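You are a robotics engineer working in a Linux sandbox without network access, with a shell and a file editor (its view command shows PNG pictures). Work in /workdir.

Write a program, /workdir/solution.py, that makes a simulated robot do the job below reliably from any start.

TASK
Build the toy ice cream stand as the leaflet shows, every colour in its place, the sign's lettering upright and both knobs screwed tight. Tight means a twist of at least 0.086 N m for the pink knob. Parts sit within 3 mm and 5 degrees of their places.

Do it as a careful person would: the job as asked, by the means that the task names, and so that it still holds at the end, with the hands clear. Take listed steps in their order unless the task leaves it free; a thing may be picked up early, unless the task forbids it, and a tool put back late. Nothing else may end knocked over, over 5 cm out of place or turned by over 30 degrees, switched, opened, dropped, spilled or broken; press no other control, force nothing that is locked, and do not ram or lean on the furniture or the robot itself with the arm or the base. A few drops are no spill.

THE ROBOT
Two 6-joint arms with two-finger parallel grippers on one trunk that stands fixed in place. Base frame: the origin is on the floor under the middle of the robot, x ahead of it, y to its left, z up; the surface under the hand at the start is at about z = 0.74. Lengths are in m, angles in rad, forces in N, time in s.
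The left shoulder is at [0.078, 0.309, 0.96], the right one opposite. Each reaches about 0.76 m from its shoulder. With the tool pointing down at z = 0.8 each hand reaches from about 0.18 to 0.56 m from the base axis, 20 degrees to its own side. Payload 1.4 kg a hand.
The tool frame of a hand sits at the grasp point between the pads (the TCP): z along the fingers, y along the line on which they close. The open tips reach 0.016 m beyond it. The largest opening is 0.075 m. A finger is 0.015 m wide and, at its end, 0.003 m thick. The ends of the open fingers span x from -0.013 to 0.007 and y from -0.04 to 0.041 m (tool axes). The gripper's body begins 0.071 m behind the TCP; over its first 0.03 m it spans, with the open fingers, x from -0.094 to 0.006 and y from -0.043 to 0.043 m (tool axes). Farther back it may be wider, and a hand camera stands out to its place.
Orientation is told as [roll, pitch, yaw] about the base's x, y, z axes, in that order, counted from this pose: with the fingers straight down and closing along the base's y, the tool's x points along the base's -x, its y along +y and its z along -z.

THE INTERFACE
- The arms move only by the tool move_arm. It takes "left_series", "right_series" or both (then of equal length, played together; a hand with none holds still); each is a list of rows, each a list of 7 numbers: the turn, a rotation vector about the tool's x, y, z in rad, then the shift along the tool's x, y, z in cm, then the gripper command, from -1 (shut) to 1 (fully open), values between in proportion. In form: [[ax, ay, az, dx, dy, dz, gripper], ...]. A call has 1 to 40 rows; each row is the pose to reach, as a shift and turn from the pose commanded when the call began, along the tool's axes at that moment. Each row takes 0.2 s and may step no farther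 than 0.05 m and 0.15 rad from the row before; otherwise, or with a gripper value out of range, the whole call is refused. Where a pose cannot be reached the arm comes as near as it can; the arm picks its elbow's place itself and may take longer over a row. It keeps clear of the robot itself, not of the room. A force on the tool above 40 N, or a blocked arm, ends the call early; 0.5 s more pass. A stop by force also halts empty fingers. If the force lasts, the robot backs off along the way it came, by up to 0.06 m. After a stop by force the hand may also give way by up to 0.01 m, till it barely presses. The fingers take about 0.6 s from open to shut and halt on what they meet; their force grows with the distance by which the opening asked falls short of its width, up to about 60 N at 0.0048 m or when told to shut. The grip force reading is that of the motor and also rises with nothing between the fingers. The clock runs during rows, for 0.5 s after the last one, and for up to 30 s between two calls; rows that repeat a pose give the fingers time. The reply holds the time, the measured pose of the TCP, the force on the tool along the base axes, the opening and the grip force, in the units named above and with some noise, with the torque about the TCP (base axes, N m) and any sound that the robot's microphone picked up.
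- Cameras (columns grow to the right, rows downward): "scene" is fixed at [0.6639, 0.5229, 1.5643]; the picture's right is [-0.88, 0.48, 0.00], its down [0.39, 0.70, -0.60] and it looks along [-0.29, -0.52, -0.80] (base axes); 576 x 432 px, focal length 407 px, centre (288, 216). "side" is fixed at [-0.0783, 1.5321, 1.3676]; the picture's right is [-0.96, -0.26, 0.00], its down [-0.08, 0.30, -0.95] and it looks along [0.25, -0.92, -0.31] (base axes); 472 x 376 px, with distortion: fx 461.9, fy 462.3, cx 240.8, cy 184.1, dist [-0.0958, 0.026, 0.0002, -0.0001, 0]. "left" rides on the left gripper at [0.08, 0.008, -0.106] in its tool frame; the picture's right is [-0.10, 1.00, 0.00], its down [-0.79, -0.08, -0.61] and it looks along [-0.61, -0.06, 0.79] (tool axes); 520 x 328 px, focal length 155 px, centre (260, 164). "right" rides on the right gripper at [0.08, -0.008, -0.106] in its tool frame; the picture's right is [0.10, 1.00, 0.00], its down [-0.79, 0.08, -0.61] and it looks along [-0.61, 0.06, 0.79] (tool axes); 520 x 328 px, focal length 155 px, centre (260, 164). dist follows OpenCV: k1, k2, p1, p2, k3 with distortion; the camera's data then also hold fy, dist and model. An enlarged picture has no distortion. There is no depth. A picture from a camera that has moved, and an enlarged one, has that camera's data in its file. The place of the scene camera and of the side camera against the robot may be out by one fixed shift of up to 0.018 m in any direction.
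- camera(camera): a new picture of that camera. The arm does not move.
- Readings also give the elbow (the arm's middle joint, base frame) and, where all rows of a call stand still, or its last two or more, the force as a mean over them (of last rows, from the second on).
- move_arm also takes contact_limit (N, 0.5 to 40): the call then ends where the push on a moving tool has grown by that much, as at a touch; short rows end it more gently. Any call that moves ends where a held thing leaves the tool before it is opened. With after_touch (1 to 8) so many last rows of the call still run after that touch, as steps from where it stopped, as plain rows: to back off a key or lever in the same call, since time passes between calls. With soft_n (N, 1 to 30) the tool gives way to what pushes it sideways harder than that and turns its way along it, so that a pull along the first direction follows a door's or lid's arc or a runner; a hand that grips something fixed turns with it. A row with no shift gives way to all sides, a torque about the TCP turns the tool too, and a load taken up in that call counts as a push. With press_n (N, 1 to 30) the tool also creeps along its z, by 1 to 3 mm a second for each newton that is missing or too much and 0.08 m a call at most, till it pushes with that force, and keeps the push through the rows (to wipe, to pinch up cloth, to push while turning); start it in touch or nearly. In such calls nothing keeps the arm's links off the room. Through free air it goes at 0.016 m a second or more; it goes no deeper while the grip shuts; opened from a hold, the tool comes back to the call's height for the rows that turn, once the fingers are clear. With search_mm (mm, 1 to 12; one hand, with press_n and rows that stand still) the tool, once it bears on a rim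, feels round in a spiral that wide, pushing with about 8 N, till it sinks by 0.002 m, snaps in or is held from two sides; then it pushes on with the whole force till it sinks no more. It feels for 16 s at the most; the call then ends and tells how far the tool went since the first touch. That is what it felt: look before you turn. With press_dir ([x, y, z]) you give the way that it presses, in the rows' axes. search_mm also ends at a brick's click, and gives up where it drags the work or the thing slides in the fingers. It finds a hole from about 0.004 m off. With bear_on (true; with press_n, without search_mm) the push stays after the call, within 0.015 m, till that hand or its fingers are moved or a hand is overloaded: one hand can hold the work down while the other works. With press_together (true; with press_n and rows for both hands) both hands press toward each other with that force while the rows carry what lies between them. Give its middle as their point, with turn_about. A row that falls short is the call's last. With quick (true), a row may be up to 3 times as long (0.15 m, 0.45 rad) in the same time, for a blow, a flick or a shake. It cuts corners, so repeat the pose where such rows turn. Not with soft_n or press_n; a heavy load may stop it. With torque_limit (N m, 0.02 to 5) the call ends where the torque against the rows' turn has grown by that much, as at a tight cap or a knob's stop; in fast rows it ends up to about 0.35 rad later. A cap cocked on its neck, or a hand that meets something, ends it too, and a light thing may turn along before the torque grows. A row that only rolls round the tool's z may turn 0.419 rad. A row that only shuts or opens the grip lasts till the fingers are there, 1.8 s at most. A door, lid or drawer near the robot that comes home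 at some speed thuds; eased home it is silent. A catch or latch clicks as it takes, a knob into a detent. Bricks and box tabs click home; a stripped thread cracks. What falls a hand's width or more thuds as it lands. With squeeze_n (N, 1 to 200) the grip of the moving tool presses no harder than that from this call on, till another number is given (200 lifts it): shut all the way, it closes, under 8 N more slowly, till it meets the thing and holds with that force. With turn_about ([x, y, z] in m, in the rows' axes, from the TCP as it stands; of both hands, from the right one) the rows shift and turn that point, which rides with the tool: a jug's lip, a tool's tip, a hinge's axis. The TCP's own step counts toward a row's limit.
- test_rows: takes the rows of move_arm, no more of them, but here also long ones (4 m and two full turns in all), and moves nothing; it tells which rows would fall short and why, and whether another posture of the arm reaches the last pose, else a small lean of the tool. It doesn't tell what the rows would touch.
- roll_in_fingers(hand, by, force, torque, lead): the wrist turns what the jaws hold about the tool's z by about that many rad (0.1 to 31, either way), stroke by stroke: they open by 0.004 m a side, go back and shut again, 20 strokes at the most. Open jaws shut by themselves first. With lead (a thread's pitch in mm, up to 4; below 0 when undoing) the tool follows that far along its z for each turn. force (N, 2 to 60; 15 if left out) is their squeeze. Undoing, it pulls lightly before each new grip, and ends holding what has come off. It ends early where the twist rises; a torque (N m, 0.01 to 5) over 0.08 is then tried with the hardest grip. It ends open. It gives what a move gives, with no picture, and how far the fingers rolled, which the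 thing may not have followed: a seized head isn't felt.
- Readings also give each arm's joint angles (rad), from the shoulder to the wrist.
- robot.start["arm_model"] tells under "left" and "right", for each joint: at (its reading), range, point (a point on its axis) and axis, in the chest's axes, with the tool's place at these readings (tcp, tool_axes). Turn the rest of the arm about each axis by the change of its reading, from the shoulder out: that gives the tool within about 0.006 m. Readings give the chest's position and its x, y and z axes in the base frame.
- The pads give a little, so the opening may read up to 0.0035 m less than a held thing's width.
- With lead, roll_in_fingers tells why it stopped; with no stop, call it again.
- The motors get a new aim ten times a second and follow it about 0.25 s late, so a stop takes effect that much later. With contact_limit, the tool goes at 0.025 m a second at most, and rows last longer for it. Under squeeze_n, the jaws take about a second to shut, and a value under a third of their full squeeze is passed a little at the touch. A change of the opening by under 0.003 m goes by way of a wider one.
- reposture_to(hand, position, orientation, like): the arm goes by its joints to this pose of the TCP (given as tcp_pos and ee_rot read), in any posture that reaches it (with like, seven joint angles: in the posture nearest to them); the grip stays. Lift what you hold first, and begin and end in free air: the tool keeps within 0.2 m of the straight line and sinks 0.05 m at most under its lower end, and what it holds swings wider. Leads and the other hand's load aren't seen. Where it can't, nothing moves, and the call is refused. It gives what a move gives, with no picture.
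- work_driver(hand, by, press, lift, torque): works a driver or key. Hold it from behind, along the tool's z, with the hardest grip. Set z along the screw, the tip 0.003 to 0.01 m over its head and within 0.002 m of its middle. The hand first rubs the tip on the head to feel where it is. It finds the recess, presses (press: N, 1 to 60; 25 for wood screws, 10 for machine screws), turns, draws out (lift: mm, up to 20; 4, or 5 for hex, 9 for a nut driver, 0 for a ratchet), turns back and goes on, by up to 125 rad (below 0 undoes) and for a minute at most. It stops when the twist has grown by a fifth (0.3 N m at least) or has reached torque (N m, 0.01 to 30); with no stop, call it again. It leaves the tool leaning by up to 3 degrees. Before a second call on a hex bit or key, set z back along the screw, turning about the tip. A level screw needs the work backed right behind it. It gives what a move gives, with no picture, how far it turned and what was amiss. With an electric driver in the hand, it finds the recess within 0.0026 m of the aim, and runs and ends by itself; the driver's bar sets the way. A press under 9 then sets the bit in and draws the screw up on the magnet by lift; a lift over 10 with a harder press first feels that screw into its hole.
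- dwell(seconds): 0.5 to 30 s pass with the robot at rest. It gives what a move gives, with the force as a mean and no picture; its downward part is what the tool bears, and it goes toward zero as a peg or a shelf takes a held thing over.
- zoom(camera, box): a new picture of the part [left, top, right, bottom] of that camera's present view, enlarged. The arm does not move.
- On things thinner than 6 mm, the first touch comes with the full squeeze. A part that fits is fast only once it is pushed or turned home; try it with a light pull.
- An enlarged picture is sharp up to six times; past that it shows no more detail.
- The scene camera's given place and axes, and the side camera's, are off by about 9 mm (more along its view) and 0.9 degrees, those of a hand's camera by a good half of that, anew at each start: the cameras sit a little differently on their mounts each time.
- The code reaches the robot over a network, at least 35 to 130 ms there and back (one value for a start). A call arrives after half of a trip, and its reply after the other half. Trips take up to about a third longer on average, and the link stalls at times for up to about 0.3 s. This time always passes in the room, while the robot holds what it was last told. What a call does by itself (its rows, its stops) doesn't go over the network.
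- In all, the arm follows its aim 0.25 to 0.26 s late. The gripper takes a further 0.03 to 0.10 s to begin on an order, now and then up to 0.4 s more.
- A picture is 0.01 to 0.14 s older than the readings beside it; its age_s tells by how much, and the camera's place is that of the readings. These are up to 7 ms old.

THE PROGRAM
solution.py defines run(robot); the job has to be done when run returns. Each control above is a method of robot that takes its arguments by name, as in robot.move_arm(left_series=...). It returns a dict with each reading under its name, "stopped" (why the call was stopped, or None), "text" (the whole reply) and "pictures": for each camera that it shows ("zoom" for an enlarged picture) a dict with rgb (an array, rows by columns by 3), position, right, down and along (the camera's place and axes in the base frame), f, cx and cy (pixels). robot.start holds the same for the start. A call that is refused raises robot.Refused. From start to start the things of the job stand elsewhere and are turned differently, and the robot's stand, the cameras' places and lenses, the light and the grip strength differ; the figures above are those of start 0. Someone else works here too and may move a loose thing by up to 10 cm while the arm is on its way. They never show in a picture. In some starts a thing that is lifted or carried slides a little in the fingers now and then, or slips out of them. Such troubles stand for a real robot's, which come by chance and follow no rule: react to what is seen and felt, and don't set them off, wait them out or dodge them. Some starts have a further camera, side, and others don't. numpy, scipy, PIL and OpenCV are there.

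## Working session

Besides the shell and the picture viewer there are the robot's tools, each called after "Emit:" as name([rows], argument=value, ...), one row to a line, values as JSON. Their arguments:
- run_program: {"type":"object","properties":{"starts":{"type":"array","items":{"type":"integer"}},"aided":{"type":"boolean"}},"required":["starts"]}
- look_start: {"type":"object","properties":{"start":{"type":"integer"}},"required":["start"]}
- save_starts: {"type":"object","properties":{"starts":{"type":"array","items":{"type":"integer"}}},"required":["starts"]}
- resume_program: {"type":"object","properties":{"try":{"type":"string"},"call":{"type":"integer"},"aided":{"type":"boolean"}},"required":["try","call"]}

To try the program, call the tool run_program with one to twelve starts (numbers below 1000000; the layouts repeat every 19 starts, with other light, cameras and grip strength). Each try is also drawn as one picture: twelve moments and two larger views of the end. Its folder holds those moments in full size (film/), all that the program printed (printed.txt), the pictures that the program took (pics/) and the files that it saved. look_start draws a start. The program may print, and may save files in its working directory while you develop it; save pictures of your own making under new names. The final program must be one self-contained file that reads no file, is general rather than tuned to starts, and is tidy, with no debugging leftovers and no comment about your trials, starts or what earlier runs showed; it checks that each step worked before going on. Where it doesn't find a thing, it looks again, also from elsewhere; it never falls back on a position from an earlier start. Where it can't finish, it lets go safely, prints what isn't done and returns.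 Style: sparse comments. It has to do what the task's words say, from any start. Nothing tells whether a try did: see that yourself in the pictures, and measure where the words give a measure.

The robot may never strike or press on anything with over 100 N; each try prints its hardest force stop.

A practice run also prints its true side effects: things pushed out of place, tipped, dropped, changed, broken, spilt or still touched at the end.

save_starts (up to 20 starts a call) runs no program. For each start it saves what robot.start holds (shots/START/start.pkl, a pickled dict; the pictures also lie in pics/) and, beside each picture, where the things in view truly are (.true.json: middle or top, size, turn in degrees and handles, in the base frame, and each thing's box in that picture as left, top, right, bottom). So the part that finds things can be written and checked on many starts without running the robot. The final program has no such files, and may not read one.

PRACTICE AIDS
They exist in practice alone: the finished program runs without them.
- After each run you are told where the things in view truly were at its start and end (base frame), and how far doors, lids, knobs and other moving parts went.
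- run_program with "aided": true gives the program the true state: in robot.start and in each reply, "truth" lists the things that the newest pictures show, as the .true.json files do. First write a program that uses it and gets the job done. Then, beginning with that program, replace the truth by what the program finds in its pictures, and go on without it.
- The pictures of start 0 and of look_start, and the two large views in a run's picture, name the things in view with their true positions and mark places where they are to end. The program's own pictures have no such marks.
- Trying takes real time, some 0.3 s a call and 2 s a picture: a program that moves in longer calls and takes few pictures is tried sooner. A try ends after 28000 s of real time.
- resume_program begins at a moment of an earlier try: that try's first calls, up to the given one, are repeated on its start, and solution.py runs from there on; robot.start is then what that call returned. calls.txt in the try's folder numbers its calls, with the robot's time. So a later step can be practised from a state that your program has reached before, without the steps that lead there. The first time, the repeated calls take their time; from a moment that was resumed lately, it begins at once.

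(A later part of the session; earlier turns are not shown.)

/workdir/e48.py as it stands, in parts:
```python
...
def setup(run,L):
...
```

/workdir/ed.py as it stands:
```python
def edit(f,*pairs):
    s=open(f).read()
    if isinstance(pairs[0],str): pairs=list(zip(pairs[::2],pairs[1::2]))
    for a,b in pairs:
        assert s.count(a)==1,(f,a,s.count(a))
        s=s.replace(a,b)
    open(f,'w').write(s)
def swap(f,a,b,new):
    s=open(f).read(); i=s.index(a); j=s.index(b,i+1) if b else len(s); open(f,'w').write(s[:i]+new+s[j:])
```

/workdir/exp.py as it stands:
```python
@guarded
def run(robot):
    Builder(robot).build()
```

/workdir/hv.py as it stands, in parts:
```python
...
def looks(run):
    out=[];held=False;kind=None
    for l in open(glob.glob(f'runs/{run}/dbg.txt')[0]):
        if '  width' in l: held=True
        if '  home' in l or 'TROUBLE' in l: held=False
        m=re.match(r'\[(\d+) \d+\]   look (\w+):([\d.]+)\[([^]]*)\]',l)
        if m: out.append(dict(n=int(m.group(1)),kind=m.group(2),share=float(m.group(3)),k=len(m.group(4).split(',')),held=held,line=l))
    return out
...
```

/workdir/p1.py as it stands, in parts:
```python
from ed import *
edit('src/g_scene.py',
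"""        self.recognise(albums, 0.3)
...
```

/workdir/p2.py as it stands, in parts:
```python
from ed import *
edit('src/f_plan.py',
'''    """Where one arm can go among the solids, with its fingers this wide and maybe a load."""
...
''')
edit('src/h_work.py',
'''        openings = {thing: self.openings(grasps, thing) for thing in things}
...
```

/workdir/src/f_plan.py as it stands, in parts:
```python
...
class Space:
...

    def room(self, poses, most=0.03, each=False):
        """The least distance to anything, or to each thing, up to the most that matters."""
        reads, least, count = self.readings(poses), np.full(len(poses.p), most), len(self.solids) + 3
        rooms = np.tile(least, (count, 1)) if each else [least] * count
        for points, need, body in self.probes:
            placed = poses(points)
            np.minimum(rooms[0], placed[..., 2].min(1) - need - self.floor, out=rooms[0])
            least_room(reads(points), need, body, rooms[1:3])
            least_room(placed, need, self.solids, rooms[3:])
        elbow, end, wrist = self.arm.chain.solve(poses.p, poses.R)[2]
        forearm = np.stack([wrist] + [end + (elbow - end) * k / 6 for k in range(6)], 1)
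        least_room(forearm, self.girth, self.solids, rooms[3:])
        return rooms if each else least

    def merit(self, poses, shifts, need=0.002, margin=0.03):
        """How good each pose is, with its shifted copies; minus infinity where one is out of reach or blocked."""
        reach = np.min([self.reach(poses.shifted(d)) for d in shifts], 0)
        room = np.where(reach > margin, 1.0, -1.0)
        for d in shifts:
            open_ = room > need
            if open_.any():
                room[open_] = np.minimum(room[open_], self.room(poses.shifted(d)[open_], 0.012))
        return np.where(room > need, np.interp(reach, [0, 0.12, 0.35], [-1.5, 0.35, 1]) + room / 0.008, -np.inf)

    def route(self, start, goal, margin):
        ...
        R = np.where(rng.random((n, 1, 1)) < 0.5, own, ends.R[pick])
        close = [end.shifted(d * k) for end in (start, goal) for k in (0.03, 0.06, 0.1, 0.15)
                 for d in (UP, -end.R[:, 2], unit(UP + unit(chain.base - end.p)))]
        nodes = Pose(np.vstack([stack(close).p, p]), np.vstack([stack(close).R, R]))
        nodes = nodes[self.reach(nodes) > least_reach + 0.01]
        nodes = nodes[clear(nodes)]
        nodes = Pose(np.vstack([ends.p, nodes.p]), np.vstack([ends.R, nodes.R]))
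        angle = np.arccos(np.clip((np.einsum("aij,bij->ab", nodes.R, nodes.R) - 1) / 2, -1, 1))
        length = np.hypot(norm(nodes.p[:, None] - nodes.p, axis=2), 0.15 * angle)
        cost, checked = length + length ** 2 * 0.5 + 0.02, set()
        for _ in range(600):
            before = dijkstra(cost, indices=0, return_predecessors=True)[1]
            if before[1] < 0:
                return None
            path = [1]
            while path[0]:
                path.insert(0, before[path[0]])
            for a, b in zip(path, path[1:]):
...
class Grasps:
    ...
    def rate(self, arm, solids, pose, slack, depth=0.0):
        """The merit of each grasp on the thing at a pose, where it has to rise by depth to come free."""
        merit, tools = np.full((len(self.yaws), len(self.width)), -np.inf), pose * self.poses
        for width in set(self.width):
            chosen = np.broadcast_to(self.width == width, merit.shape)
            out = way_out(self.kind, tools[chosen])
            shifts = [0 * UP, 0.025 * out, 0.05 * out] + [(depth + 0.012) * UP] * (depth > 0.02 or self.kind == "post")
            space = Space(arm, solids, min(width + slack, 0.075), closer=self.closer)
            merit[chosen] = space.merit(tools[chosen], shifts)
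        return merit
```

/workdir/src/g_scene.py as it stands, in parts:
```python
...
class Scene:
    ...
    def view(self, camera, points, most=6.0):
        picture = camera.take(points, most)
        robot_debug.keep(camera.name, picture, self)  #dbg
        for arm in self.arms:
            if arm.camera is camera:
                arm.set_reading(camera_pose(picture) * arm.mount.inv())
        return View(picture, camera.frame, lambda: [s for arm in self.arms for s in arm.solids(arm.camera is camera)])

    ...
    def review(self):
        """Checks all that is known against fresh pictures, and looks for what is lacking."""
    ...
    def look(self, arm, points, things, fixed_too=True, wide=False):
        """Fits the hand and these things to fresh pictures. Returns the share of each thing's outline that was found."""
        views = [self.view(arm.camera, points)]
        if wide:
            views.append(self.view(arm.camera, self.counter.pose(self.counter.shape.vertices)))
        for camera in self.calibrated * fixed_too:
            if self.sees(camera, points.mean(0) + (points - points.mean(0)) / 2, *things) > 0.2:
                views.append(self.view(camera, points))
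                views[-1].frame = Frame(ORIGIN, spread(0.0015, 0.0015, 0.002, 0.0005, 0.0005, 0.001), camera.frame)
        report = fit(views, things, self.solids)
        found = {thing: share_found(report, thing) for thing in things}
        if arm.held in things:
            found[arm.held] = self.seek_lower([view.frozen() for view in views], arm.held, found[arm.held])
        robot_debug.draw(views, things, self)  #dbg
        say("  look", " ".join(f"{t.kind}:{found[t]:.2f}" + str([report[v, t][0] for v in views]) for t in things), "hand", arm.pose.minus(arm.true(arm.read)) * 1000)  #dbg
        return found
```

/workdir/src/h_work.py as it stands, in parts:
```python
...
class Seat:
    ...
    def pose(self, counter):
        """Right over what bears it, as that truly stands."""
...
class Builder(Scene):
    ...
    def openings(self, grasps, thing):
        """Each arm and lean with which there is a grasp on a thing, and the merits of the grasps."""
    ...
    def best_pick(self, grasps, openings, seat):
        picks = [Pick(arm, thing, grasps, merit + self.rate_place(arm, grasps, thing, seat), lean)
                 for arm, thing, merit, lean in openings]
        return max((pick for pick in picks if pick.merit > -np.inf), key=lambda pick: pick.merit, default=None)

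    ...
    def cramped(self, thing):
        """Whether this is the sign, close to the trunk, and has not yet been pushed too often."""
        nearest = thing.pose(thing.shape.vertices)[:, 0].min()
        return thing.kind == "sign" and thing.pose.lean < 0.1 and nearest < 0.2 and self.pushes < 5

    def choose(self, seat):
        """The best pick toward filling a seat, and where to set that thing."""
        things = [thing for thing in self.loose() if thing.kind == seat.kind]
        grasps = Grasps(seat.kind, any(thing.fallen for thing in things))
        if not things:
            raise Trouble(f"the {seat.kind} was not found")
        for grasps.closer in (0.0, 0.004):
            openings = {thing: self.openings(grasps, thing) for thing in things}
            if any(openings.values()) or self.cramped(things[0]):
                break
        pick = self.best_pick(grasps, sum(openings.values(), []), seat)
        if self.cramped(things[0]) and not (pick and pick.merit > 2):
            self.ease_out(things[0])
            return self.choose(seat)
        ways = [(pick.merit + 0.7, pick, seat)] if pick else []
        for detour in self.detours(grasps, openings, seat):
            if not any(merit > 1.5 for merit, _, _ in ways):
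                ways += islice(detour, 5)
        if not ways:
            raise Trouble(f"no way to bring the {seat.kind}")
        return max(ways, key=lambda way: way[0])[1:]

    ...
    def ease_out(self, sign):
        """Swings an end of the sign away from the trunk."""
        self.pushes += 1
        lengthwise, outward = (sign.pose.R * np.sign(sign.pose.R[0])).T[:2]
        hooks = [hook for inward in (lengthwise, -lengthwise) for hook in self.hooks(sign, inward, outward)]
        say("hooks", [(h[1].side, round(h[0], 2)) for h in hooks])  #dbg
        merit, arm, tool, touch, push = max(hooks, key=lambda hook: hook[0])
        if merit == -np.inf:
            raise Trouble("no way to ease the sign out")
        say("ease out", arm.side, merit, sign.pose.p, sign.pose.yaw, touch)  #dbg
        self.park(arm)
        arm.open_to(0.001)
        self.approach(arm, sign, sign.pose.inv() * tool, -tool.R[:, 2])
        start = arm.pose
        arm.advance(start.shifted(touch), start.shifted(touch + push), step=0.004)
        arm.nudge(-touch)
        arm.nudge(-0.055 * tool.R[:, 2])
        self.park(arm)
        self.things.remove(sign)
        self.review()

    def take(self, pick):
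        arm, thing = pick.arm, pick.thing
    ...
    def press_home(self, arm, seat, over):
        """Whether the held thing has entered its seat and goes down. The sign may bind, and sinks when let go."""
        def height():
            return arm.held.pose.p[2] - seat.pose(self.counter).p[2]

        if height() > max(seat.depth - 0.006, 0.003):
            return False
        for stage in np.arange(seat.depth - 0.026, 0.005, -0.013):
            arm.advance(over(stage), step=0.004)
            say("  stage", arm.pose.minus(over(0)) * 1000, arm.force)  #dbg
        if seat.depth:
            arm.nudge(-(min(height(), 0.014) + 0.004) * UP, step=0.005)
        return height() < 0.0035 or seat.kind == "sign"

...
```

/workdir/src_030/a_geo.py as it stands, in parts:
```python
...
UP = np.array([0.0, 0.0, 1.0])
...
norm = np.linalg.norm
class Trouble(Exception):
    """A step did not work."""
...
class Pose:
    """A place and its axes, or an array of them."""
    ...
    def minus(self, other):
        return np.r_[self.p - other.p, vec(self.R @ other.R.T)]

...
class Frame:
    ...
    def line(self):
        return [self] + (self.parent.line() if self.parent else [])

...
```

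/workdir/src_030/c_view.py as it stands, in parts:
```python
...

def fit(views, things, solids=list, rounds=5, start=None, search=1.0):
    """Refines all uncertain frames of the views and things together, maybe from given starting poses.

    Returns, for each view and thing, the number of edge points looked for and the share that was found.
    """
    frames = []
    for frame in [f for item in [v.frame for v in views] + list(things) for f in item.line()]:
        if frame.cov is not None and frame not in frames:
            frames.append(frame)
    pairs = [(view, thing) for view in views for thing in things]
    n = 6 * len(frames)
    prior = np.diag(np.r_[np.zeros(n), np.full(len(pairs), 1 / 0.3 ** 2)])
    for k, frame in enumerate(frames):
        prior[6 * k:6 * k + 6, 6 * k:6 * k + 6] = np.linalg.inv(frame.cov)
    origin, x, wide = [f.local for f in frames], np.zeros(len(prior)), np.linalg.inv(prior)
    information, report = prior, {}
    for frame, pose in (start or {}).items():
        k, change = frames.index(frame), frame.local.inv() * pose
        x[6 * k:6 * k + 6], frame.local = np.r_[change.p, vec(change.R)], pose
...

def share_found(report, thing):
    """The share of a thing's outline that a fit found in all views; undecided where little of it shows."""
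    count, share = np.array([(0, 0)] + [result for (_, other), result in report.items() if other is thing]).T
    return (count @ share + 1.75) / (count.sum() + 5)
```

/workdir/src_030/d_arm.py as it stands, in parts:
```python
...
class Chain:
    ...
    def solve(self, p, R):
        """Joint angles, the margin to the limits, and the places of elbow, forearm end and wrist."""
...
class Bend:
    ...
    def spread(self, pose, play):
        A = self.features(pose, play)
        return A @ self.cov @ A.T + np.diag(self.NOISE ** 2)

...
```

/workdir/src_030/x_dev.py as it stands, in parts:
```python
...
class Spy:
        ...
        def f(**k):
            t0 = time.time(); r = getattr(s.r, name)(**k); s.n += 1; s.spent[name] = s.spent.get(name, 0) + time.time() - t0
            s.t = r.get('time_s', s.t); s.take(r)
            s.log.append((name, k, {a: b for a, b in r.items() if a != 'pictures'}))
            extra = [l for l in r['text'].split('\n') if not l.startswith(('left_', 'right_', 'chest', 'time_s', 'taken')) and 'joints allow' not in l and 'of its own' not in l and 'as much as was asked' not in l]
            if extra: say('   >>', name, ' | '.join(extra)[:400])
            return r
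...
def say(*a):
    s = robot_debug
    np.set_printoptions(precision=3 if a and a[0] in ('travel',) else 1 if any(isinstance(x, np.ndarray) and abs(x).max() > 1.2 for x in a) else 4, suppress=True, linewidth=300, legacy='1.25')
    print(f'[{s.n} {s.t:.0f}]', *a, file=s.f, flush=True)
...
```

```bash
cd /workdir && cat > p3.py <<'EOF'
from ed import *
edit('src/c_view.py',
'''def fit(views, things, solids=list,''','''def uncertain(views, things):
    """The uncertain frames that carry these views and things."""
    frames = [frame for item in [view.frame for view in views] + list(things) for frame in item.line()]
    return [frame for frame in dict.fromkeys(frames) if frame.cov is not None]


def fit(views, things, solids=list,''',
'''    frames = []
    for frame in [f for item in [v.frame for v in views] + list(things) for f in item.line()]:
        if frame.cov is not None and frame not in frames:
            frames.append(frame)
    pairs = [(view, thing) for view in views for thing in things]
''','''    frames, pairs = uncertain(views, things), list(product(views, things))
''')
swap('src/c_view.py','def share_found',None,'''def share_found(report, item):
    """The share of the outlines of a thing, or in a view, that a fit found; undecided where little shows."""
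    count, share = np.array([(0, 0)] + [result for pair, result in report.items() if item in pair]).T
    return (count @ share + 1.75) / (count.sum() + 5)


def firm_fit(views, things, solids, hand):
    """Fits anew from other places of the hand while its view, the first, does not bear the fit out."""
    frames, tries = uncertain(views, things), []

    def restore(state):
        for frame, (local, cov) in zip(frames, state):
            frame.local, frame.cov = local, cov

    before = [(frame.local, frame.cov) for frame in frames]
    for shift in np.vstack([np.zeros(3), np.eye(3), -np.eye(3)]) * 0.004:
        restore(before)
        report = fit(views, things, solids, start={hand: hand.local * Pose(shift)})
        shares = [share_found(report, view) for view in views]
        tries.append((shares[0] + np.mean(shares) + 0.2 * (not tries), report, [(f.local, f.cov) for f in frames]))
        if len(tries) > 1 or shares[0] < 0.65: say("  firm", shift, np.round(shares, 2))  #dbg
        if shares[0] > 0.65 + 0.15 * shift.any():
            break
    _, report, after = max(tries, key=lambda tried: tried[0])
    restore(after)
    return report
''')
edit('src/g_scene.py','''        report = fit(views, things, self.solids)
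        found = {thing''','''        report = firm_fit(views, things, self.solids, arm.hand)
        found = {thing''')
edit('src/f_plan.py',
'''        return np.where(room > need, np.interp(reach, [0, 0.12, 0.35], [-1.5, 0.35, 1]) + room / 0.008, -np.inf)
''','''        merit = np.interp(reach, [0, 0.12, 0.35], [-1.5, 0.35, 1]) + room / 0.008 - 0.04 * abs(self.roll(poses))
        return np.where(room > need, merit, -np.inf)
''',
'''    def room(self, poses''','''    def roll(self, poses):
        return self.arm.chain.solve(poses.p, poses.R)[0][..., 5]

    def room(self, poses''',
'''        length = np.hypot(norm(nodes.p[:, None] - nodes.p, axis=2), 0.15 * angle)
''','''        angle = np.maximum(angle, abs(np.subtract.outer(*[self.roll(nodes)] * 2)))
        length = np.hypot(norm(nodes.p[:, None] - nodes.p, axis=2), 0.15 * angle)
''',
'''[(depth + 0.012) * UP] *''','''[(depth + 0.02) * UP] *''')
edit('src/h_work.py',
'''            if any(openings.values()) or self.cramped(things[0]):
                break
        pick = self.best_pick(grasps, sum(openings.values(), []), seat)
        if self.cramped(things[0]) and not (pick and pick.merit > 2):
            self.ease_out(things[0])
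            return self.choose(seat)
''','''            pick = self.best_pick(grasps, sum(openings.values(), []), seat)
            if self.cramped(things[0]) and not (pick and pick.merit > 2) and self.ease_out(things[0]):
                return self.choose(seat)
            if any(openings.values()):
                break
''',
'''        """Swings an end of the sign away from the trunk."""
        self.pushes += 1
''','''        """Swings an end of the sign away from the trunk. Returns whether there was a way to."""
''',
'''            raise Trouble("no way to ease the sign out")
''','''            return False
        self.pushes += 1
''',
'''        self.things.remove(sign)
        self.review()
''','''        self.things.remove(sign)
        self.review()
        return True
''')
EOF
PYTHONPATH=. python3 p3.py && bash build.sh src/[a-w]_*.py src/x_dev.py exp.py && cat > e49.py <<'EOF'
from hv import *
import hv,lg
exec(open('e48.py').read().split('run=sys.argv')[0].split('\n',1)[1])
lg.say=print
run='031_start2014'
for L in looks(run):
    if L['n'] in (831,835,839,844):
      for sd in (.0004,.0007):
        arm,views,things,S=setup(run,L); arm.hand.cov=spread(*[sd]*3,*[3*sd]*3); p0=arm.pose
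        rep=firm_fit(views,things,S,arm.hand); print(L['n'],sd,[round(share_found(rep,v),2) for v in views],(arm.pose.minus(p0)*1000).round(1))
EOF
export OMP_NUM_THREADS=1; python3 e49.py & python3 e47.py | grep "^0.0[01]"; wait
```

```text
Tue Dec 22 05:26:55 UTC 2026
0.018 [array([0.4565, 0.2327, 0.8922]), array([0.4478, 0.0469, 0.9093]), array([0.4282, 0.0116, 0.8773])] 3.1036956310272217
0.009 [array([0.4794, 0.2475, 0.9073]), array([0.4534, 0.1085, 0.9197]), array([0.4282, 0.0116, 0.8773])] 2.34869647026062
  firm [0. 0. 0.] [0.28 0.21 0.83 0.87]
  firm [0.004 0.    0.   ] [0.54 0.82 0.87 0.88]
  firm [0.    0.004 0.   ] [0.29 0.23 0.8  0.87]
  firm [0.    0.    0.004] [0.35 0.26 0.78 0.91]
  firm [-0.004 -0.    -0.   ] [0.29 0.22 0.83 0.9 ]
  firm [-0.    -0.004 -0.   ] [0.49 0.75 0.85 0.89]
  firm [-0.    -0.    -0.004] [0.28 0.26 0.84 0.88]
831 0.0004 [np.float64(0.54), np.float64(0.82), np.float64(0.87), np.float64(0.88)] [-1.8 -1.4 -0.  -0.2  1.2 -1.5]
  firm [0. 0. 0.] [0.3  0.23 0.84 0.95]
  firm [0.004 0.    0.   ] [0.75 0.86 0.87 0.89]
  firm [0.    0.004 0.   ] [0.31 0.25 0.79 0.85]
  firm [0.    0.    0.004] [0.34 0.25 0.79 0.9 ]
  firm [-0.004 -0.    -0.   ] [0.28 0.19 0.82 0.89]
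  firm [-0.    -0.004 -0.   ] [0.81 0.79 0.88 0.96]
831 0.0007 [np.float64(0.81), np.float64(0.79), np.float64(0.88), np.float64(0.96)] [-3.3 -1.7  1.   2.4 -1.6 -2.8]
  firm [0. 0. 0.] [0.64 0.85 0.94]
  firm [0.004 0.    0.   ] [0.5  0.85 0.94]
  firm [0.    0.004 0.   ] [0.39 0.86 0.9 ]
  firm [0.    0.    0.004] [0.61 0.85 0.94]
  firm [-0.004 -0.    -0.   ] [0.41 0.86 0.91]
  firm [-0.    -0.004 -0.   ] [0.8  0.87 0.96]
835 0.0004 [np.float64(0.8), np.float64(0.87), np.float64(0.96)] [-2.7 -1.4  0.3 -0.3  1.1 -0.6]
  firm [0. 0. 0.] [0.62 0.86 0.92]
  firm [0.004 0.    0.   ] [0.62 0.87 0.92]
  firm [0.    0.004 0.   ] [0.41 0.88 0.92]
  firm [0.    0.    0.004] [0.62 0.87 0.92]
  firm [-0.004 -0.    -0.   ] [0.64 0.85 0.91]
  firm [-0.    -0.004 -0.   ] [0.85 0.86 0.96]
835 0.0007 [np.float64(0.85), np.float64(0.86), np.float64(0.96)] [-3.7 -1.2  0.7  1.   1.9 -3.3]
839 0.0004 [np.float64(0.79), np.float64(0.78), np.float64(0.85)] [-0.2 -0.2  0.9  0.4  0.5 -0.5]
839 0.0007 [np.float64(0.79), np.float64(0.78), np.float64(0.84)] [-0.4 -0.1  1.4  1.1  1.3 -1.1]
844 0.0004 [np.float64(0.88), np.float64(0.89), np.float64(0.97)] [ 0.8 -0.3  1.3 -0.4  0.3 -0.3]
844 0.0007 [np.float64(0.88), np.float64(0.89), np.float64(0.96)] [ 0.9  0.1  2.1 -0.2  1.6 -1.4]
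```

Emit:
run_program(starts=[2020,2025,2029,2068,2027,2023])

```text
start 2020: the program ran to its end; ended at 1426 s after 770 calls; force stops 0; side effects: none; picture: runs/032_start2020/film.png
truly, at the start (base frame, m): toy ice cream counter middle [0.389, -0.009, 0.758], turned 91.0 degrees; toy cone middle [0.504, -0.025, 0.773], turned -2.0 degrees; pink toy scoop middle [0.304, -0.21, 0.762], turned 70.0 degrees; brown toy scoop middle [0.614, -0.282, 0.762], turned 154.0 degrees; toy cream swirl middle [0.617, -0.037, 0.757], turned -41.0 degrees; toy cone middle [0.277, -0.365, 0.773], turned 71.0 degrees; yellow toy scoop middle [0.568, 0.162, 0.762], turned -66.0 degrees; green toy scoop middle [0.259, 0.184, 0.762], turned -69.0 degrees; toy cherry middle [0.236, -0.134, 0.754], turned 124.0 degrees; toy cone middle [0.389, 0.24, 0.773], turned -166.0 degrees; blue toy scoop middle [0.544, -0.366, 0.762], turned 176.0 degrees; purple toy scoop middle [0.313, 0.34, 0.762], turned -5.0 degrees; toy toffee stick middle [0.536, -0.175, 0.759], turned -29.0 degrees; green post middle [0.403, -0.227, 0.851], turned -70.0 degrees; green post middle [0.422, -0.28, 0.851], turned -70.0 degrees; ice cream sign middle [0.285, -0.03, 0.76], turned -90.0 degrees
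truly, at the end (base frame, m): toy ice cream counter middle [0.389, -0.009, 0.758], turned 91.0 degrees; toy cone middle [0.419, -0.079, 0.791], turned -4.0 degrees; pink toy scoop middle [0.418, -0.078, 0.836], turned 41.0 degrees; brown toy scoop middle [0.419, -0.078, 0.87], turned -175.0 degrees; toy cream swirl middle [0.419, -0.078, 0.899], turned -40.0 degrees; toy cone middle [0.416, 0.062, 0.791], turned 168.0 degrees; yellow toy scoop middle [0.417, -0.009, 0.836], turned -94.0 degrees; green toy scoop middle [0.416, -0.009, 0.87], turned -83.0 degrees; toy cherry middle [0.416, -0.009, 0.895], turned 81.0 degrees; toy cone middle [0.417, -0.009, 0.791], turned 158.0 degrees; blue toy scoop middle [0.416, 0.062, 0.836], turned -134.0 degrees; purple toy scoop middle [0.416, 0.062, 0.87], turned -72.0 degrees; toy toffee stick middle [0.415, 0.062, 0.901], turned 15.0 degrees; green post middle [0.347, -0.128, 0.864], turned 2.0 degrees; green post middle [0.342, 0.108, 0.864], turned -1.0 degrees; ice cream sign middle [0.344, -0.01, 0.938], turned -89.0 degrees
The stand is built and both knobs are tight.

start 2025: the program ran to its end; ended at 1511 s after 788 calls; force stops 0; side effects: none; picture: runs/032_start2025/film.png
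truly, at the start (base frame, m): toy ice cream counter middle [0.489, -0.017, 0.758], turned 56.0 degrees; toy cone middle [0.412, 0.278, 0.773], turned -88.0 degrees; pink toy scoop middle [0.329, -0.387, 0.762], turned 159.0 degrees; brown toy scoop middle [0.247, -0.328, 0.762], turned 144.0 degrees; toy cream swirl middle [0.344, 0.196, 0.757], turned 51.0 degrees; toy cone middle [0.348, -0.25, 0.773], turned -130.0 degrees; yellow toy scoop middle [0.308, 0.311, 0.762], turned 36.0 degrees; green toy scoop middle [0.269, 0.113, 0.762], turned -124.0 degrees; toy cherry middle [0.432, -0.233, 0.754], turned 57.0 degrees; toy cone middle [0.55, 0.194, 0.773], turned -68.0 degrees; blue toy scoop middle [0.605, -0.299, 0.762], turned 158.0 degrees; purple toy scoop middle [0.499, 0.287, 0.762], turned -103.0 degrees; toy toffee stick middle [0.526, -0.408, 0.759], turned -30.0 degrees; green post middle [0.509, -0.267, 0.851], turned -93.0 degrees; green post middle [0.507, -0.323, 0.851], turned -93.0 degrees; ice cream sign middle [0.254, -0.1, 0.76], turned -100.0 degrees
truly, at the end (base frame, m): toy ice cream counter middle [0.489, -0.017, 0.758], turned 56.0 degrees; toy cone middle [0.513, -0.033, 0.791], turned -124.0 degrees; pink toy scoop middle [0.474, -0.09, 0.836], turned -161.0 degrees; brown toy scoop middle [0.474, -0.09, 0.87], turned -109.0 degrees; toy cream swirl middle [0.475, -0.09, 0.899], turned 17.0 degrees; toy cone middle [0.474, -0.091, 0.791], turned -116.0 degrees; yellow toy scoop middle [0.513, -0.033, 0.836], turned -43.0 degrees; green toy scoop middle [0.513, -0.033, 0.87], turned -153.0 degrees; toy cherry middle [0.514, -0.033, 0.895], turned 80.0 degrees; toy cone middle [0.552, 0.025, 0.791], turned -86.0 degrees; blue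 toy scoop middle [0.552, 0.025, 0.836], turned 136.0 degrees; purple toy scoop middle [0.553, 0.025, 0.87], turned -132.0 degrees; toy toffee stick middle [0.553, 0.025, 0.901], turned 15.0 degrees; green post middle [0.387, -0.09, 0.864], turned -34.0 degrees; green post middle [0.518, 0.105, 0.864], turned -34.0 degrees; ice cream sign middle [0.452, 0.008, 0.938], turned -124.0 degrees
The stand is built and both knobs are tight.

start 2029: the program ran to its end; ended at 1474 s after 770 calls; force stops 0; side effects: none; picture: runs/032_start2029/film.png
truly, at the start (base frame, m): toy ice cream counter middle [0.405, -0.105, 0.758], turned -98.0 degrees; toy cone middle [0.544, 0.295, 0.773], turned 9.0 degrees; pink toy scoop middle [0.294, -0.477, 0.762], turned -11.0 degrees; brown toy scoop middle [0.466, -0.476, 0.762], turned -61.0 degrees; toy cream swirl middle [0.473, 0.239, 0.757], turned 136.0 degrees; toy cone middle [0.609, -0.205, 0.773], turned -35.0 degrees; yellow toy scoop middle [0.32, 0.25, 0.762], turned -146.0 degrees; green toy scoop middle [0.29, 0.165, 0.762], turned 26.0 degrees; toy cherry middle [0.539, -0.189, 0.754], turned 91.0 degrees; toy cone middle [0.65, 0.088, 0.773], turned 55.0 degrees; blue toy scoop middle [0.365, -0.342, 0.762], turned -2.0 degrees; purple toy scoop middle [0.403, 0.224, 0.762], turned 158.0 degrees; toy toffee stick middle [0.587, -0.049, 0.759], turned 84.0 degrees; green post middle [0.551, -0.311, 0.851], turned -86.0 degrees; green post middle [0.554, -0.367, 0.851], turned -86.0 degrees; ice cream sign middle [0.256, -0.092, 0.76], turned -90.0 degrees
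truly, at the end (base frame, m): toy ice cream counter middle [0.405, -0.105, 0.758], turned -98.0 degrees; toy cone middle [0.388, -0.032, 0.791], turned -41.0 degrees; pink toy scoop middle [0.388, -0.031, 0.836], turned 78.0 degrees; brown toy scoop middle [0.388, -0.032, 0.87], turned -1.0 degrees; toy cream swirl middle [0.388, -0.032, 0.899], turned 98.0 degrees; toy cone middle [0.377, -0.101, 0.791], turned -21.0 degrees; yellow toy scoop middle [0.377, -0.101, 0.836], turned -177.0 degrees; green toy scoop middle [0.377, -0.101, 0.87], turned -6.0 degrees; toy cherry middle [0.377, -0.101, 0.895], turned 115.0 degrees; toy cone middle [0.367, -0.17, 0.791], turned 7.0 degrees; blue toy scoop middle [0.367, -0.17, 0.836], turned 29.0 degrees; purple toy scoop middle [0.367, -0.17, 0.87], turned 103.0 degrees; toy toffee stick middle [0.367, -0.17, 0.901], turned 79.0 degrees; green post middle [0.466, 0.005, 0.864], turned -10.0 degrees; green post middle [0.432, -0.228, 0.864], turned -101.0 degrees; ice cream sign middle [0.449, -0.112, 0.938], turned -98.0 degrees
The stand is built and both knobs are tight.

start 2068: the program ran to its end; ended at 1688 s after 971 calls; force stops 0; side effects: none; picture: runs/032_start2068/film.png
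truly, at the start (base frame, m): toy ice cream counter middle [0.458, 0.01, 0.758], turned -90.0 degrees; toy cone middle [0.649, 0.053, 0.773], turned 138.0 degrees; pink toy scoop middle [0.309, -0.347, 0.762], turned 39.0 degrees; brown toy scoop middle [0.429, -0.248, 0.762], turned 98.0 degrees; toy cream swirl middle [0.633, 0.27, 0.757], turned -23.0 degrees; toy cone middle [0.513, -0.283, 0.773], turned 94.0 degrees; yellow toy scoop middle [0.481, 0.461, 0.762], turned -115.0 degrees; green toy scoop middle [0.408, 0.227, 0.762], turned -92.0 degrees; toy cherry middle [0.653, -0.026, 0.754], turned -127.0 degrees; toy cone middle [0.489, 0.356, 0.773], turned 42.0 degrees; blue toy scoop middle [0.447, -0.181, 0.762], turned 179.0 degrees; purple toy scoop middle [0.321, 0.279, 0.762], turned -104.0 degrees; toy toffee stick middle [0.309, -0.215, 0.759], turned 145.0 degrees; green post middle [0.599, -0.115, 0.851], turned -106.0 degrees; green post middle [0.583, -0.169, 0.851], turned -106.0 degrees; ice cream sign middle [0.347, 0.014, 0.76], turned -96.0 degrees
truly, at the end (base frame, m): toy ice cream counter middle [0.458, 0.01, 0.758], turned -90.0 degrees; toy cone middle [0.431, -0.06, 0.791], turned 101.0 degrees; pink toy scoop middle [0.43, 0.081, 0.836], turned 121.0 degrees; brown toy scoop middle [0.431, 0.081, 0.87], turned 134.0 degrees; toy cream swirl middle [0.431, 0.081, 0.899], turned -45.0 degrees; toy cone middle [0.43, 0.08, 0.791], turned 139.0 degrees; yellow toy scoop middle [0.431, 0.009, 0.836], turned 179.0 degrees; green toy scoop middle [0.431, 0.009, 0.87], turned -129.0 degrees; toy cherry middle [0.431, 0.009, 0.895], turned -113.0 degrees; toy cone middle [0.431, 0.01, 0.791], turned 0.0 degrees; blue toy scoop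 middle [0.431, -0.06, 0.836], turned -167.0 degrees; purple toy scoop middle [0.431, -0.06, 0.87], turned -134.0 degrees; toy toffee stick middle [0.431, -0.06, 0.901], turned 131.0 degrees; green post middle [0.505, -0.108, 0.864], turned 178.0 degrees; green post middle [0.504, 0.129, 0.864], turned -1.0 degrees; ice cream sign middle [0.506, 0.01, 0.938], turned -90.0 degrees
Trouble: the right arm fell short
The stand is built and both knobs are tight.

start 2027: the program ran to its end; ended at 1616 s after 777 calls; force stops 0; side effects: none; picture: runs/032_start2027/film.png
truly, at the start (base frame, m): toy ice cream counter middle [0.444, 0.004, 0.758], turned 10.0 degrees; toy cone middle [0.271, 0.403, 0.773], turned -2.0 degrees; pink toy scoop middle [0.231, -0.228, 0.762], turned -102.0 degrees; brown toy scoop middle [0.345, -0.361, 0.762], turned 107.0 degrees; toy cream swirl middle [0.515, 0.164, 0.757], turned 146.0 degrees; toy cone middle [0.35, -0.286, 0.773], turned 35.0 degrees; yellow toy scoop middle [0.303, 0.175, 0.762], turned -60.0 degrees; green toy scoop middle [0.239, 0.327, 0.762], turned -148.0 degrees; toy cherry middle [0.41, -0.285, 0.754], turned 90.0 degrees; toy cone middle [0.439, 0.149, 0.773], turned 173.0 degrees; blue toy scoop middle [0.509, -0.372, 0.762], turned 133.0 degrees; purple toy scoop middle [0.514, 0.333, 0.762], turned -16.0 degrees; toy toffee stick middle [0.328, -0.206, 0.759], turned -153.0 degrees; green post middle [0.458, -0.143, 0.851], turned -121.0 degrees; green post middle [0.429, -0.191, 0.851], turned -121.0 degrees; ice cream sign middle [0.198, 0.052, 0.76], turned -93.0 degrees
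truly, at the end (base frame, m): toy ice cream counter middle [0.442, 0.005, 0.758], turned 9.0 degrees; toy cone middle [0.516, -0.012, 0.791], turned -92.0 degrees; pink toy scoop middle [0.378, -0.033, 0.836], turned -27.0 degrees; brown toy scoop middle [0.378, -0.033, 0.87], turned 156.0 degrees; toy cream swirl middle [0.377, -0.032, 0.899], turned 120.0 degrees; toy cone middle [0.378, -0.033, 0.791], turned 72.0 degrees; yellow toy scoop middle [0.447, -0.023, 0.836], turned -91.0 degrees; green toy scoop middle [0.447, -0.024, 0.87], turned 85.0 degrees; toy cherry middle [0.447, -0.024, 0.895], turned 121.0 degrees; toy cone middle [0.447, -0.023, 0.791], turned 153.0 degrees; blue toy scoop middle [0.516, -0.012, 0.836], turned 170.0 degrees; purple toy scoop middle [0.516, -0.012, 0.87], turned -48.0 degrees; toy toffee stick middle [0.516, -0.012, 0.901], turned -146.0 degrees; green post middle [0.424, 0.058, 0.785], turned -90.0 degrees; green post middle [0.319, 0.031, 0.864], turned -171.0 degrees; ice cream sign middle [0.335, 0.151, 0.76], turned 31.0 degrees
Trouble: the sign does not sit right
Trouble: no free way for the right arm
Trouble: no free way for the right arm
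Trouble: no free way for the right arm
Trouble: no free way for the right arm
Trouble: the sign does not sit right
Trouble: no free way for the left arm
Trouble: no way to set the sign as it is held
Trouble: no free way for the right arm
Trouble: no free way for the right arm
Trouble: no free way for the right arm
Trouble: no free way for the right arm
Not done: sign, knob, knob.

start 2023: the program ran to its end; ended at 1590 s after 857 calls; force stops 0; side effects: none; picture: runs/032_start2023/film.png
truly, at the start (base frame, m): toy ice cream counter middle [0.417, -0.047, 0.758], turned -87.0 degrees; toy cone middle [0.443, 0.218, 0.773], turned 102.0 degrees; pink toy scoop middle [0.322, -0.384, 0.762], turned 38.0 degrees; brown toy scoop middle [0.279, -0.221, 0.762], turned -12.0 degrees; toy cream swirl middle [0.519, 0.28, 0.757], turned -152.0 degrees; toy cone middle [0.595, 0.081, 0.773], turned -11.0 degrees; yellow toy scoop middle [0.598, 0.146, 0.762], turned 176.0 degrees; green toy scoop middle [0.263, 0.179, 0.762], turned -49.0 degrees; toy cherry middle [0.319, -0.305, 0.754], turned 169.0 degrees; toy cone middle [0.359, 0.221, 0.773], turned -100.0 degrees; blue toy scoop middle [0.462, -0.404, 0.762], turned 128.0 degrees; purple toy scoop middle [0.317, 0.325, 0.762], turned -22.0 degrees; toy toffee stick middle [0.242, -0.045, 0.759], turned 35.0 degrees; green post middle [0.567, -0.2, 0.851], turned -110.0 degrees; green post middle [0.548, -0.252, 0.851], turned -110.0 degrees; ice cream sign middle [0.285, -0.03, 0.76], turned -90.0 degrees
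truly, at the end (base frame, m): toy ice cream counter middle [0.417, -0.047, 0.758], turned -87.0 degrees; toy cone middle [0.39, -0.049, 0.791], turned 61.0 degrees; pink toy scoop middle [0.385, 0.021, 0.836], turned 94.0 degrees; brown toy scoop middle [0.385, 0.022, 0.87], turned -17.0 degrees; toy cream swirl middle [0.386, 0.021, 0.899], turned 167.0 degrees; toy cone middle [0.393, -0.118, 0.791], turned -38.0 degrees; yellow toy scoop middle [0.389, -0.049, 0.836], turned 142.0 degrees; green toy scoop middle [0.389, -0.049, 0.87], turned -74.0 degrees; toy cherry middle [0.389, -0.049, 0.895], turned -158.0 degrees; toy cone middle [0.386, 0.021, 0.791], turned -128.0 degrees; blue toy scoop middle [0.392, -0.118, 0.836], turned 161.0 degrees; purple toy scoop middle [0.393, -0.118, 0.87], turned -100.0 degrees; toy toffee stick middle [0.392, -0.118, 0.901], turned -23.0 degrees; green post middle [0.468, -0.162, 0.864], turned -89.0 degrees; green post middle [0.456, 0.073, 0.864], turned -178.0 degrees; ice cream sign middle [0.462, -0.044, 0.938], turned -87.0 degrees
Trouble: no way to set the sign as it is held
The stand is built and both knobs are tight.
```

```bash
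cd /workdir; n=$(grep -n "choose sign\|hooks" runs/032_start2027/dbg.txt | head -1 | cut -d: -f1); sed -n "$((n-4)),\$p" runs/032_start2027/dbg.txt | grep -v "register\|final\|hand off\|firm" | cut -c1-170 | head -90
```

```text
[439 795]   home [  1.6   0.3   0.5  -2.9 -10.5   6.9] [ 5.6 -3.2  3.9]
[444 797]   look post:0.93[111, 108, 23] counter:0.96[37, 153, 101] blue:0.95[41, 36, 34] cone:0.90[7, 20, 21] hand [-0.1 -0.   0.3  1.3  0.4 -0. ]
[444 797] STASH m15 call 444
[444 797] hooks [('left', -inf), ('right', -16.27), ('left', -17.7), ('right', -inf)]
[444 797] ease out right -16.267854841671976 [0.1965 0.0531 0.7396] 1.5234233170522513 [ 0.0048  0.0064 -0.    ]
[445 809] travel left 0.018 [array([0.391, 0.163, 0.99 ]), array([0.24, 0.42, 1.  ])]
[446 814] travel right 0.018 [array([ 0.204, -0.115,  0.801])]
[448 818]   look sign:0.87[83] hand [ 1.  -0.1 -0.4 -1.8 -1.  -1.8]
[450 819]   look sign:0.89[76] hand [-0.  -0.  -0.4 -1.4 -0.4  0.1]
[454 826] travel right 0.018 [array([ 0.24, -0.42,  1.  ])]
[481 830] counter 0.82 0.61 [0.4424 0.0053 0.74  ] 0.16694343884254967
[481 830] find sign 0.40 [0.2065 0.068  0.7399] lean 0.00
[481 830] travel left 0.018 [array([0.278, 0.338, 1.03 ])]
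[488 842] travel left 0.018 [array([0.329, 0.153, 1.03 ])]
[496 845] travel left 0.018 [array([0.469, 0.264, 1.03 ])]
[504 848] travel left 0.018 [array([0.24, 0.42, 1.  ])]
[505 852] travel right 0.018 [array([ 0.258, -0.275,  1.03 ])]
[513 854] travel right 0.018 [array([ 0.333, -0.145,  1.03 ])]
[522 856] travel right 0.018 [array([ 0.473, -0.331,  1.03 ])]
[530 860] travel right 0.018 [array([ 0.24, -0.42,  1.  ])]
[531 863] beliefs pos:4.1/75 pos:2.5/75 blu:1.6/82 pur:2.2/82 gre:3.3/82 pin:2.0/67 yel:1.6/77 bro:2.2/69 che:2.8/81 tof:1.9/90 kno:3.4/70 kno:3.5/65 con:0.3/80 con:0.3/7
[531 863] find sign 0.62 [0.2067 0.0677 0.7397] lean 0.00
[531 863] choose sign left 2.2 tilt 35 grip [ 0.  0. 22.] lean 0.27  [0.4 0.  0.9]
[531 863] travel left 0.018 [array([0.231, 0.112, 0.861]), array([0.22 , 0.077, 0.814])]
[535 897]   look sign:0.93[87, 77, 0] hand [-0.5 -0.3  1.4 -1.2 -0.5  3.4]
[537 900]   look sign:0.89[62] hand [-0.1 -0.   0.2 -1.2 -0.3 -0.1]
[538 901]   at grasp [-0.4 -0.9 -0.7 -0.9  1.4 -3.2]
[539 902]   width 0.0216 0.022
[539 902]   slant [0.2705 0.0135 0.9626]
[540 904] travel left 0.018 [array([0.25 , 0.124, 0.98 ]), array([0.311, 0.125, 0.991]), array([0.427, 0.048, 1.019])]
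[545 938]   look sign:0.72[46, 12, 265, 154] post:0.98[0, 0, 75, 69] post:0.96[0, 0, 101, 4] blue:0.87[0, 0, 20, 0] purple:0.91[0, 0, 44, 0] green:0.93[0, 0, 44, 0] pink:
[545 938] travel left 0.018 [array([0.429, 0.049, 1.018])]
[550 946]   look sign:0.68[48, 10, 262, 150] post:0.98[0, 0, 74, 69] post:0.97[0, 0, 101, 5] blue:0.86[0, 0, 19, 0] purple:0.91[0, 0, 44, 0] green:0.93[0, 0, 44, 0] pink:
[554 955]   look sign:0.69[50, 269, 154] post:0.96[0, 71, 71] post:0.96[0, 96, 6] blue:0.87[0, 20, 0] purple:0.91[0, 44, 0] green:0.91[0, 44, 0] pink:0.35[0, 0, 0] yellow
[554 955]   aim [-0.   0.5 56.8  7.7  4.8 -0.8]
[555 962]   down [ 0.3  0.6 39.   0.9 -3.2 -1.1] [-3.1  2.2 -2.7]
[556 964]   stage [ -0.   -1.6  30.7  -4.5 -10.5  -4.3] [-3.1  3.1 -1.8]
[557 966]   stage [  2.3  -4.2  17.7 -25.1 -23.    2.8] [ 2.8 -2.9  2.1]
[558 967]   home [  4.7  -6.3   5.7 -32.5 -33.6   3.8] [ 1.3 -1.2  2.3]
[563 969]   look sign:0.71[89, 275, 188] purple:0.95[26, 33, 26] green:0.96[45, 34, 52] yellow:0.95[29, 37, 0] brown:0.95[0, 36, 25] cherry:0.94[32, 0, 31] toffee:0.94[29
[563 969] TROUBLE the sign does not sit right
[563 969] travel left 0.018 [array([0.413, 0.056, 1.007]), array([0.369, 0.206, 1.023]), array([0.24, 0.42, 1.  ])]
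[590 978] counter 0.81 0.61 [0.4424 0.0053 0.74  ] 0.16681786013140618
[590 978] beliefs pos:0.8/68 pos:0.0/0 blu:0.3/83 pur:0.7/87 gre:0.7/84 pin:0.6/67 yel:0.3/71 bro:0.7/65 che:0.6/86 tof:0.8/92 kno:1.4/68 kno:1.8/65 con:0.2/86 con:0.2/88
[590 978] STASH m16 call 590
[590 978] later sign 1.8
[590 978] choose sign right 3.7 tilt 35 grip [ 0.  0. 22.] lean 0.00  [0.4 0.  0.9]
[590 978] travel right 0.018 [array([0.426, 0.052, 0.995])]
[593 1001]   look cherry:0.93[39, 0] sign:0.71[93, 200] hand [-0.9 -0.4  0.8 -2.8  1.4 -1.2]
[595 1003]   look green:0.92[49] cherry:0.90[37] sign:0.95[95] hand [ 0.1 -0.1 -0.7  1.4 -1.  -0. ]
[596 1005]   at grasp [-1.6  1.6  1.   0.5 -1.7  8.4]
[597 1006]   width 0.0215 0.022
[598 1008] TROUBLE no free way for the right arm
[599 1039] TROUBLE no free way for the right arm
[600 1070] TROUBLE no free way for the right arm
[601 1101] TROUBLE no free way for the right arm
[602 1132] travel right 0.009 [array([0.45 , 0.012, 1.055]), array([ 0.413, -0.051,  0.966]), array([ 0.305, -0.201,  0.791])]
[606 1170]   look sign:0.84[93, 82, 260] counter:0.89[4, 4, 99] hand [ 0.8  0.9  0.6  3.6 -3.7  4.1]
[606 1170] travel right 0.018 [array([ 0.304, -0.203,  0.791])]
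[610 1173]   look sign:0.84[94, 99, 261] counter:0.91[0, 0, 103] hand [ 0.5  0.3  0.3  0.6 -0.1  2.1]
[613 1177]   look sign:0.78[94, 255] counter:0.88[0, 63] hand [ 0.3768  0.2777 -0.1542 -0.0076 -0.0709  0.0614]
[613 1177]   aim [ 1.6  1.5  8.1  6.2 -3.8  0.6]
[614 1180]   down [-0.   0.1  0.6 -0.6  3.8 -1.5] [-0.5 -0.8  4. ]
[614 1180]   home [-0.   0.1  0.6 -0.6  3.8 -1.5] [-0.5 -0.8  4. ]
[618 1183]   look sign:0.81[110, 279] hand [ 0.4  0.4 -0.3  1.7  0.4  1. ]
[618 1183] travel right 0.018 [array([ 0.24, -0.42,  1.  ])]
[645 1186] counter 0.78 0.62 [0.4424 0.0053 0.74  ] 0.16692480395664955
[645 1186] beliefs pos:1.0/72 pos:0.0/0 blu:0.3/83 pur:0.7/87 gre:0.7/84 pin:0.6/66 yel:0.3/73 bro:0.7/65 che:0.6/86 tof:0.5/92 kno:1.4/68 kno:1.8/66 con:0.2/88 con:0.2/8
[645 1186] STASH m17 call 645
[645 1186] choose sign left 3.2 tilt 35 grip [-30.   0.  22.] lean 0.00  [0.4 0.  0.9]
[645 1186] travel left 0.018 [array([0.289, 0.2  , 1.033]), array([0.323, 0.019, 1.012]), array([ 0.315, -0.232,  0.817])]
[649 1211]   look sign:0.59[45, 209, 163] hand [-0.1186  0.102   0.2381  0.6134  0.6021 -1.1512]
[651 1214]   look sign:0.94[49] hand [-0.1383  0.0842  0.2242  0.9049  0.7932 -0.0049]
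[652 1215]   at grasp [-0.6 -1.6  0.6  0.6 -2.2 -4.1]
[653 1216]   width 0.0213 0.022
[654 1218] travel left 0.018 [array([ 0.368, -0.162,  0.931]), array([0.458, 0.   , 1.018]), array([0.457, 0.052, 1.02 ])]
[659 1230]   look sign:0.69[27, 8, 264, 151] post:0.98[0, 0, 76, 69] post:0.97[0, 0, 101, 0] blue:0.87[0, 0, 20, 0] purple:0.93[0, 0, 44, 0] green:0.93[0, 0, 44, 0] pink:
[663 1238]   look sign:0.68[23, 263, 157] post:0.96[0, 74, 69] post:0.95[0, 100, 0] blue:0.85[0, 17, 0] purple:0.92[0, 45, 0] green:0.93[0, 44, 0] pink:0.35[0, 0, 0] yell
[663 1238]   aim [ -0.8   2.   62.5 -11.1   1.1  -0.4]
[664 1246]   down [ 0.2 -0.6 35.4  3.9  2.3 -3.7] [ 1.3 -1.4 -1.6]
[665 1248]   stage [-0.1 -0.7 29.9 -4.3 -7.2  4.1] [ 1.8 -0.9 -0.2]
[666 1249]   stage [  0.7  -2.4  18.3 -16.6 -11.2   2.1] [ 1.6 -1.  -1.3]
[667 1251]   home [  1.3  -3.6   1.2 -21.2 -11.4  -0.2] [ 0.  -0.3  0.1]
[672 1253]   look sign:0.71[42, 277, 172] purple:0.96[35, 32, 26] green:0.96[32, 34, 52] yellow:0.92[0, 37, 0] brown:0.95[0, 35, 25] cherry:0.96[45, 0, 31] toffee:0.92[32
[672 1253] TROUBLE the sign does not sit right
[672 1253] travel left 0.018 [array([0.404, 0.201, 1.057]), array([0.24, 0.42, 1.  ])]
[700 1262] counter 0.81 0.64 [0.4424 0.0054 0.74  ] 0.1663509514115239
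[700 1262] beliefs pos:0.8/71 pos:0.0/0 blu:0.3/85 pur:0.7/87 gre:0.7/82 pin:0.6/67 yel:0.3/73 bro:0.7/65 che:0.6/86 tof:0.5/91 kno:1.4/68 kno:1.8/65 con:0.2/85 con:0.2/8
[700 1262] STASH m18 call 700
[700 1262] choose sign left 2.7 tilt 30 grip [30.  0. 22.] lean 0.00  [0.4 0.  0.9]
```

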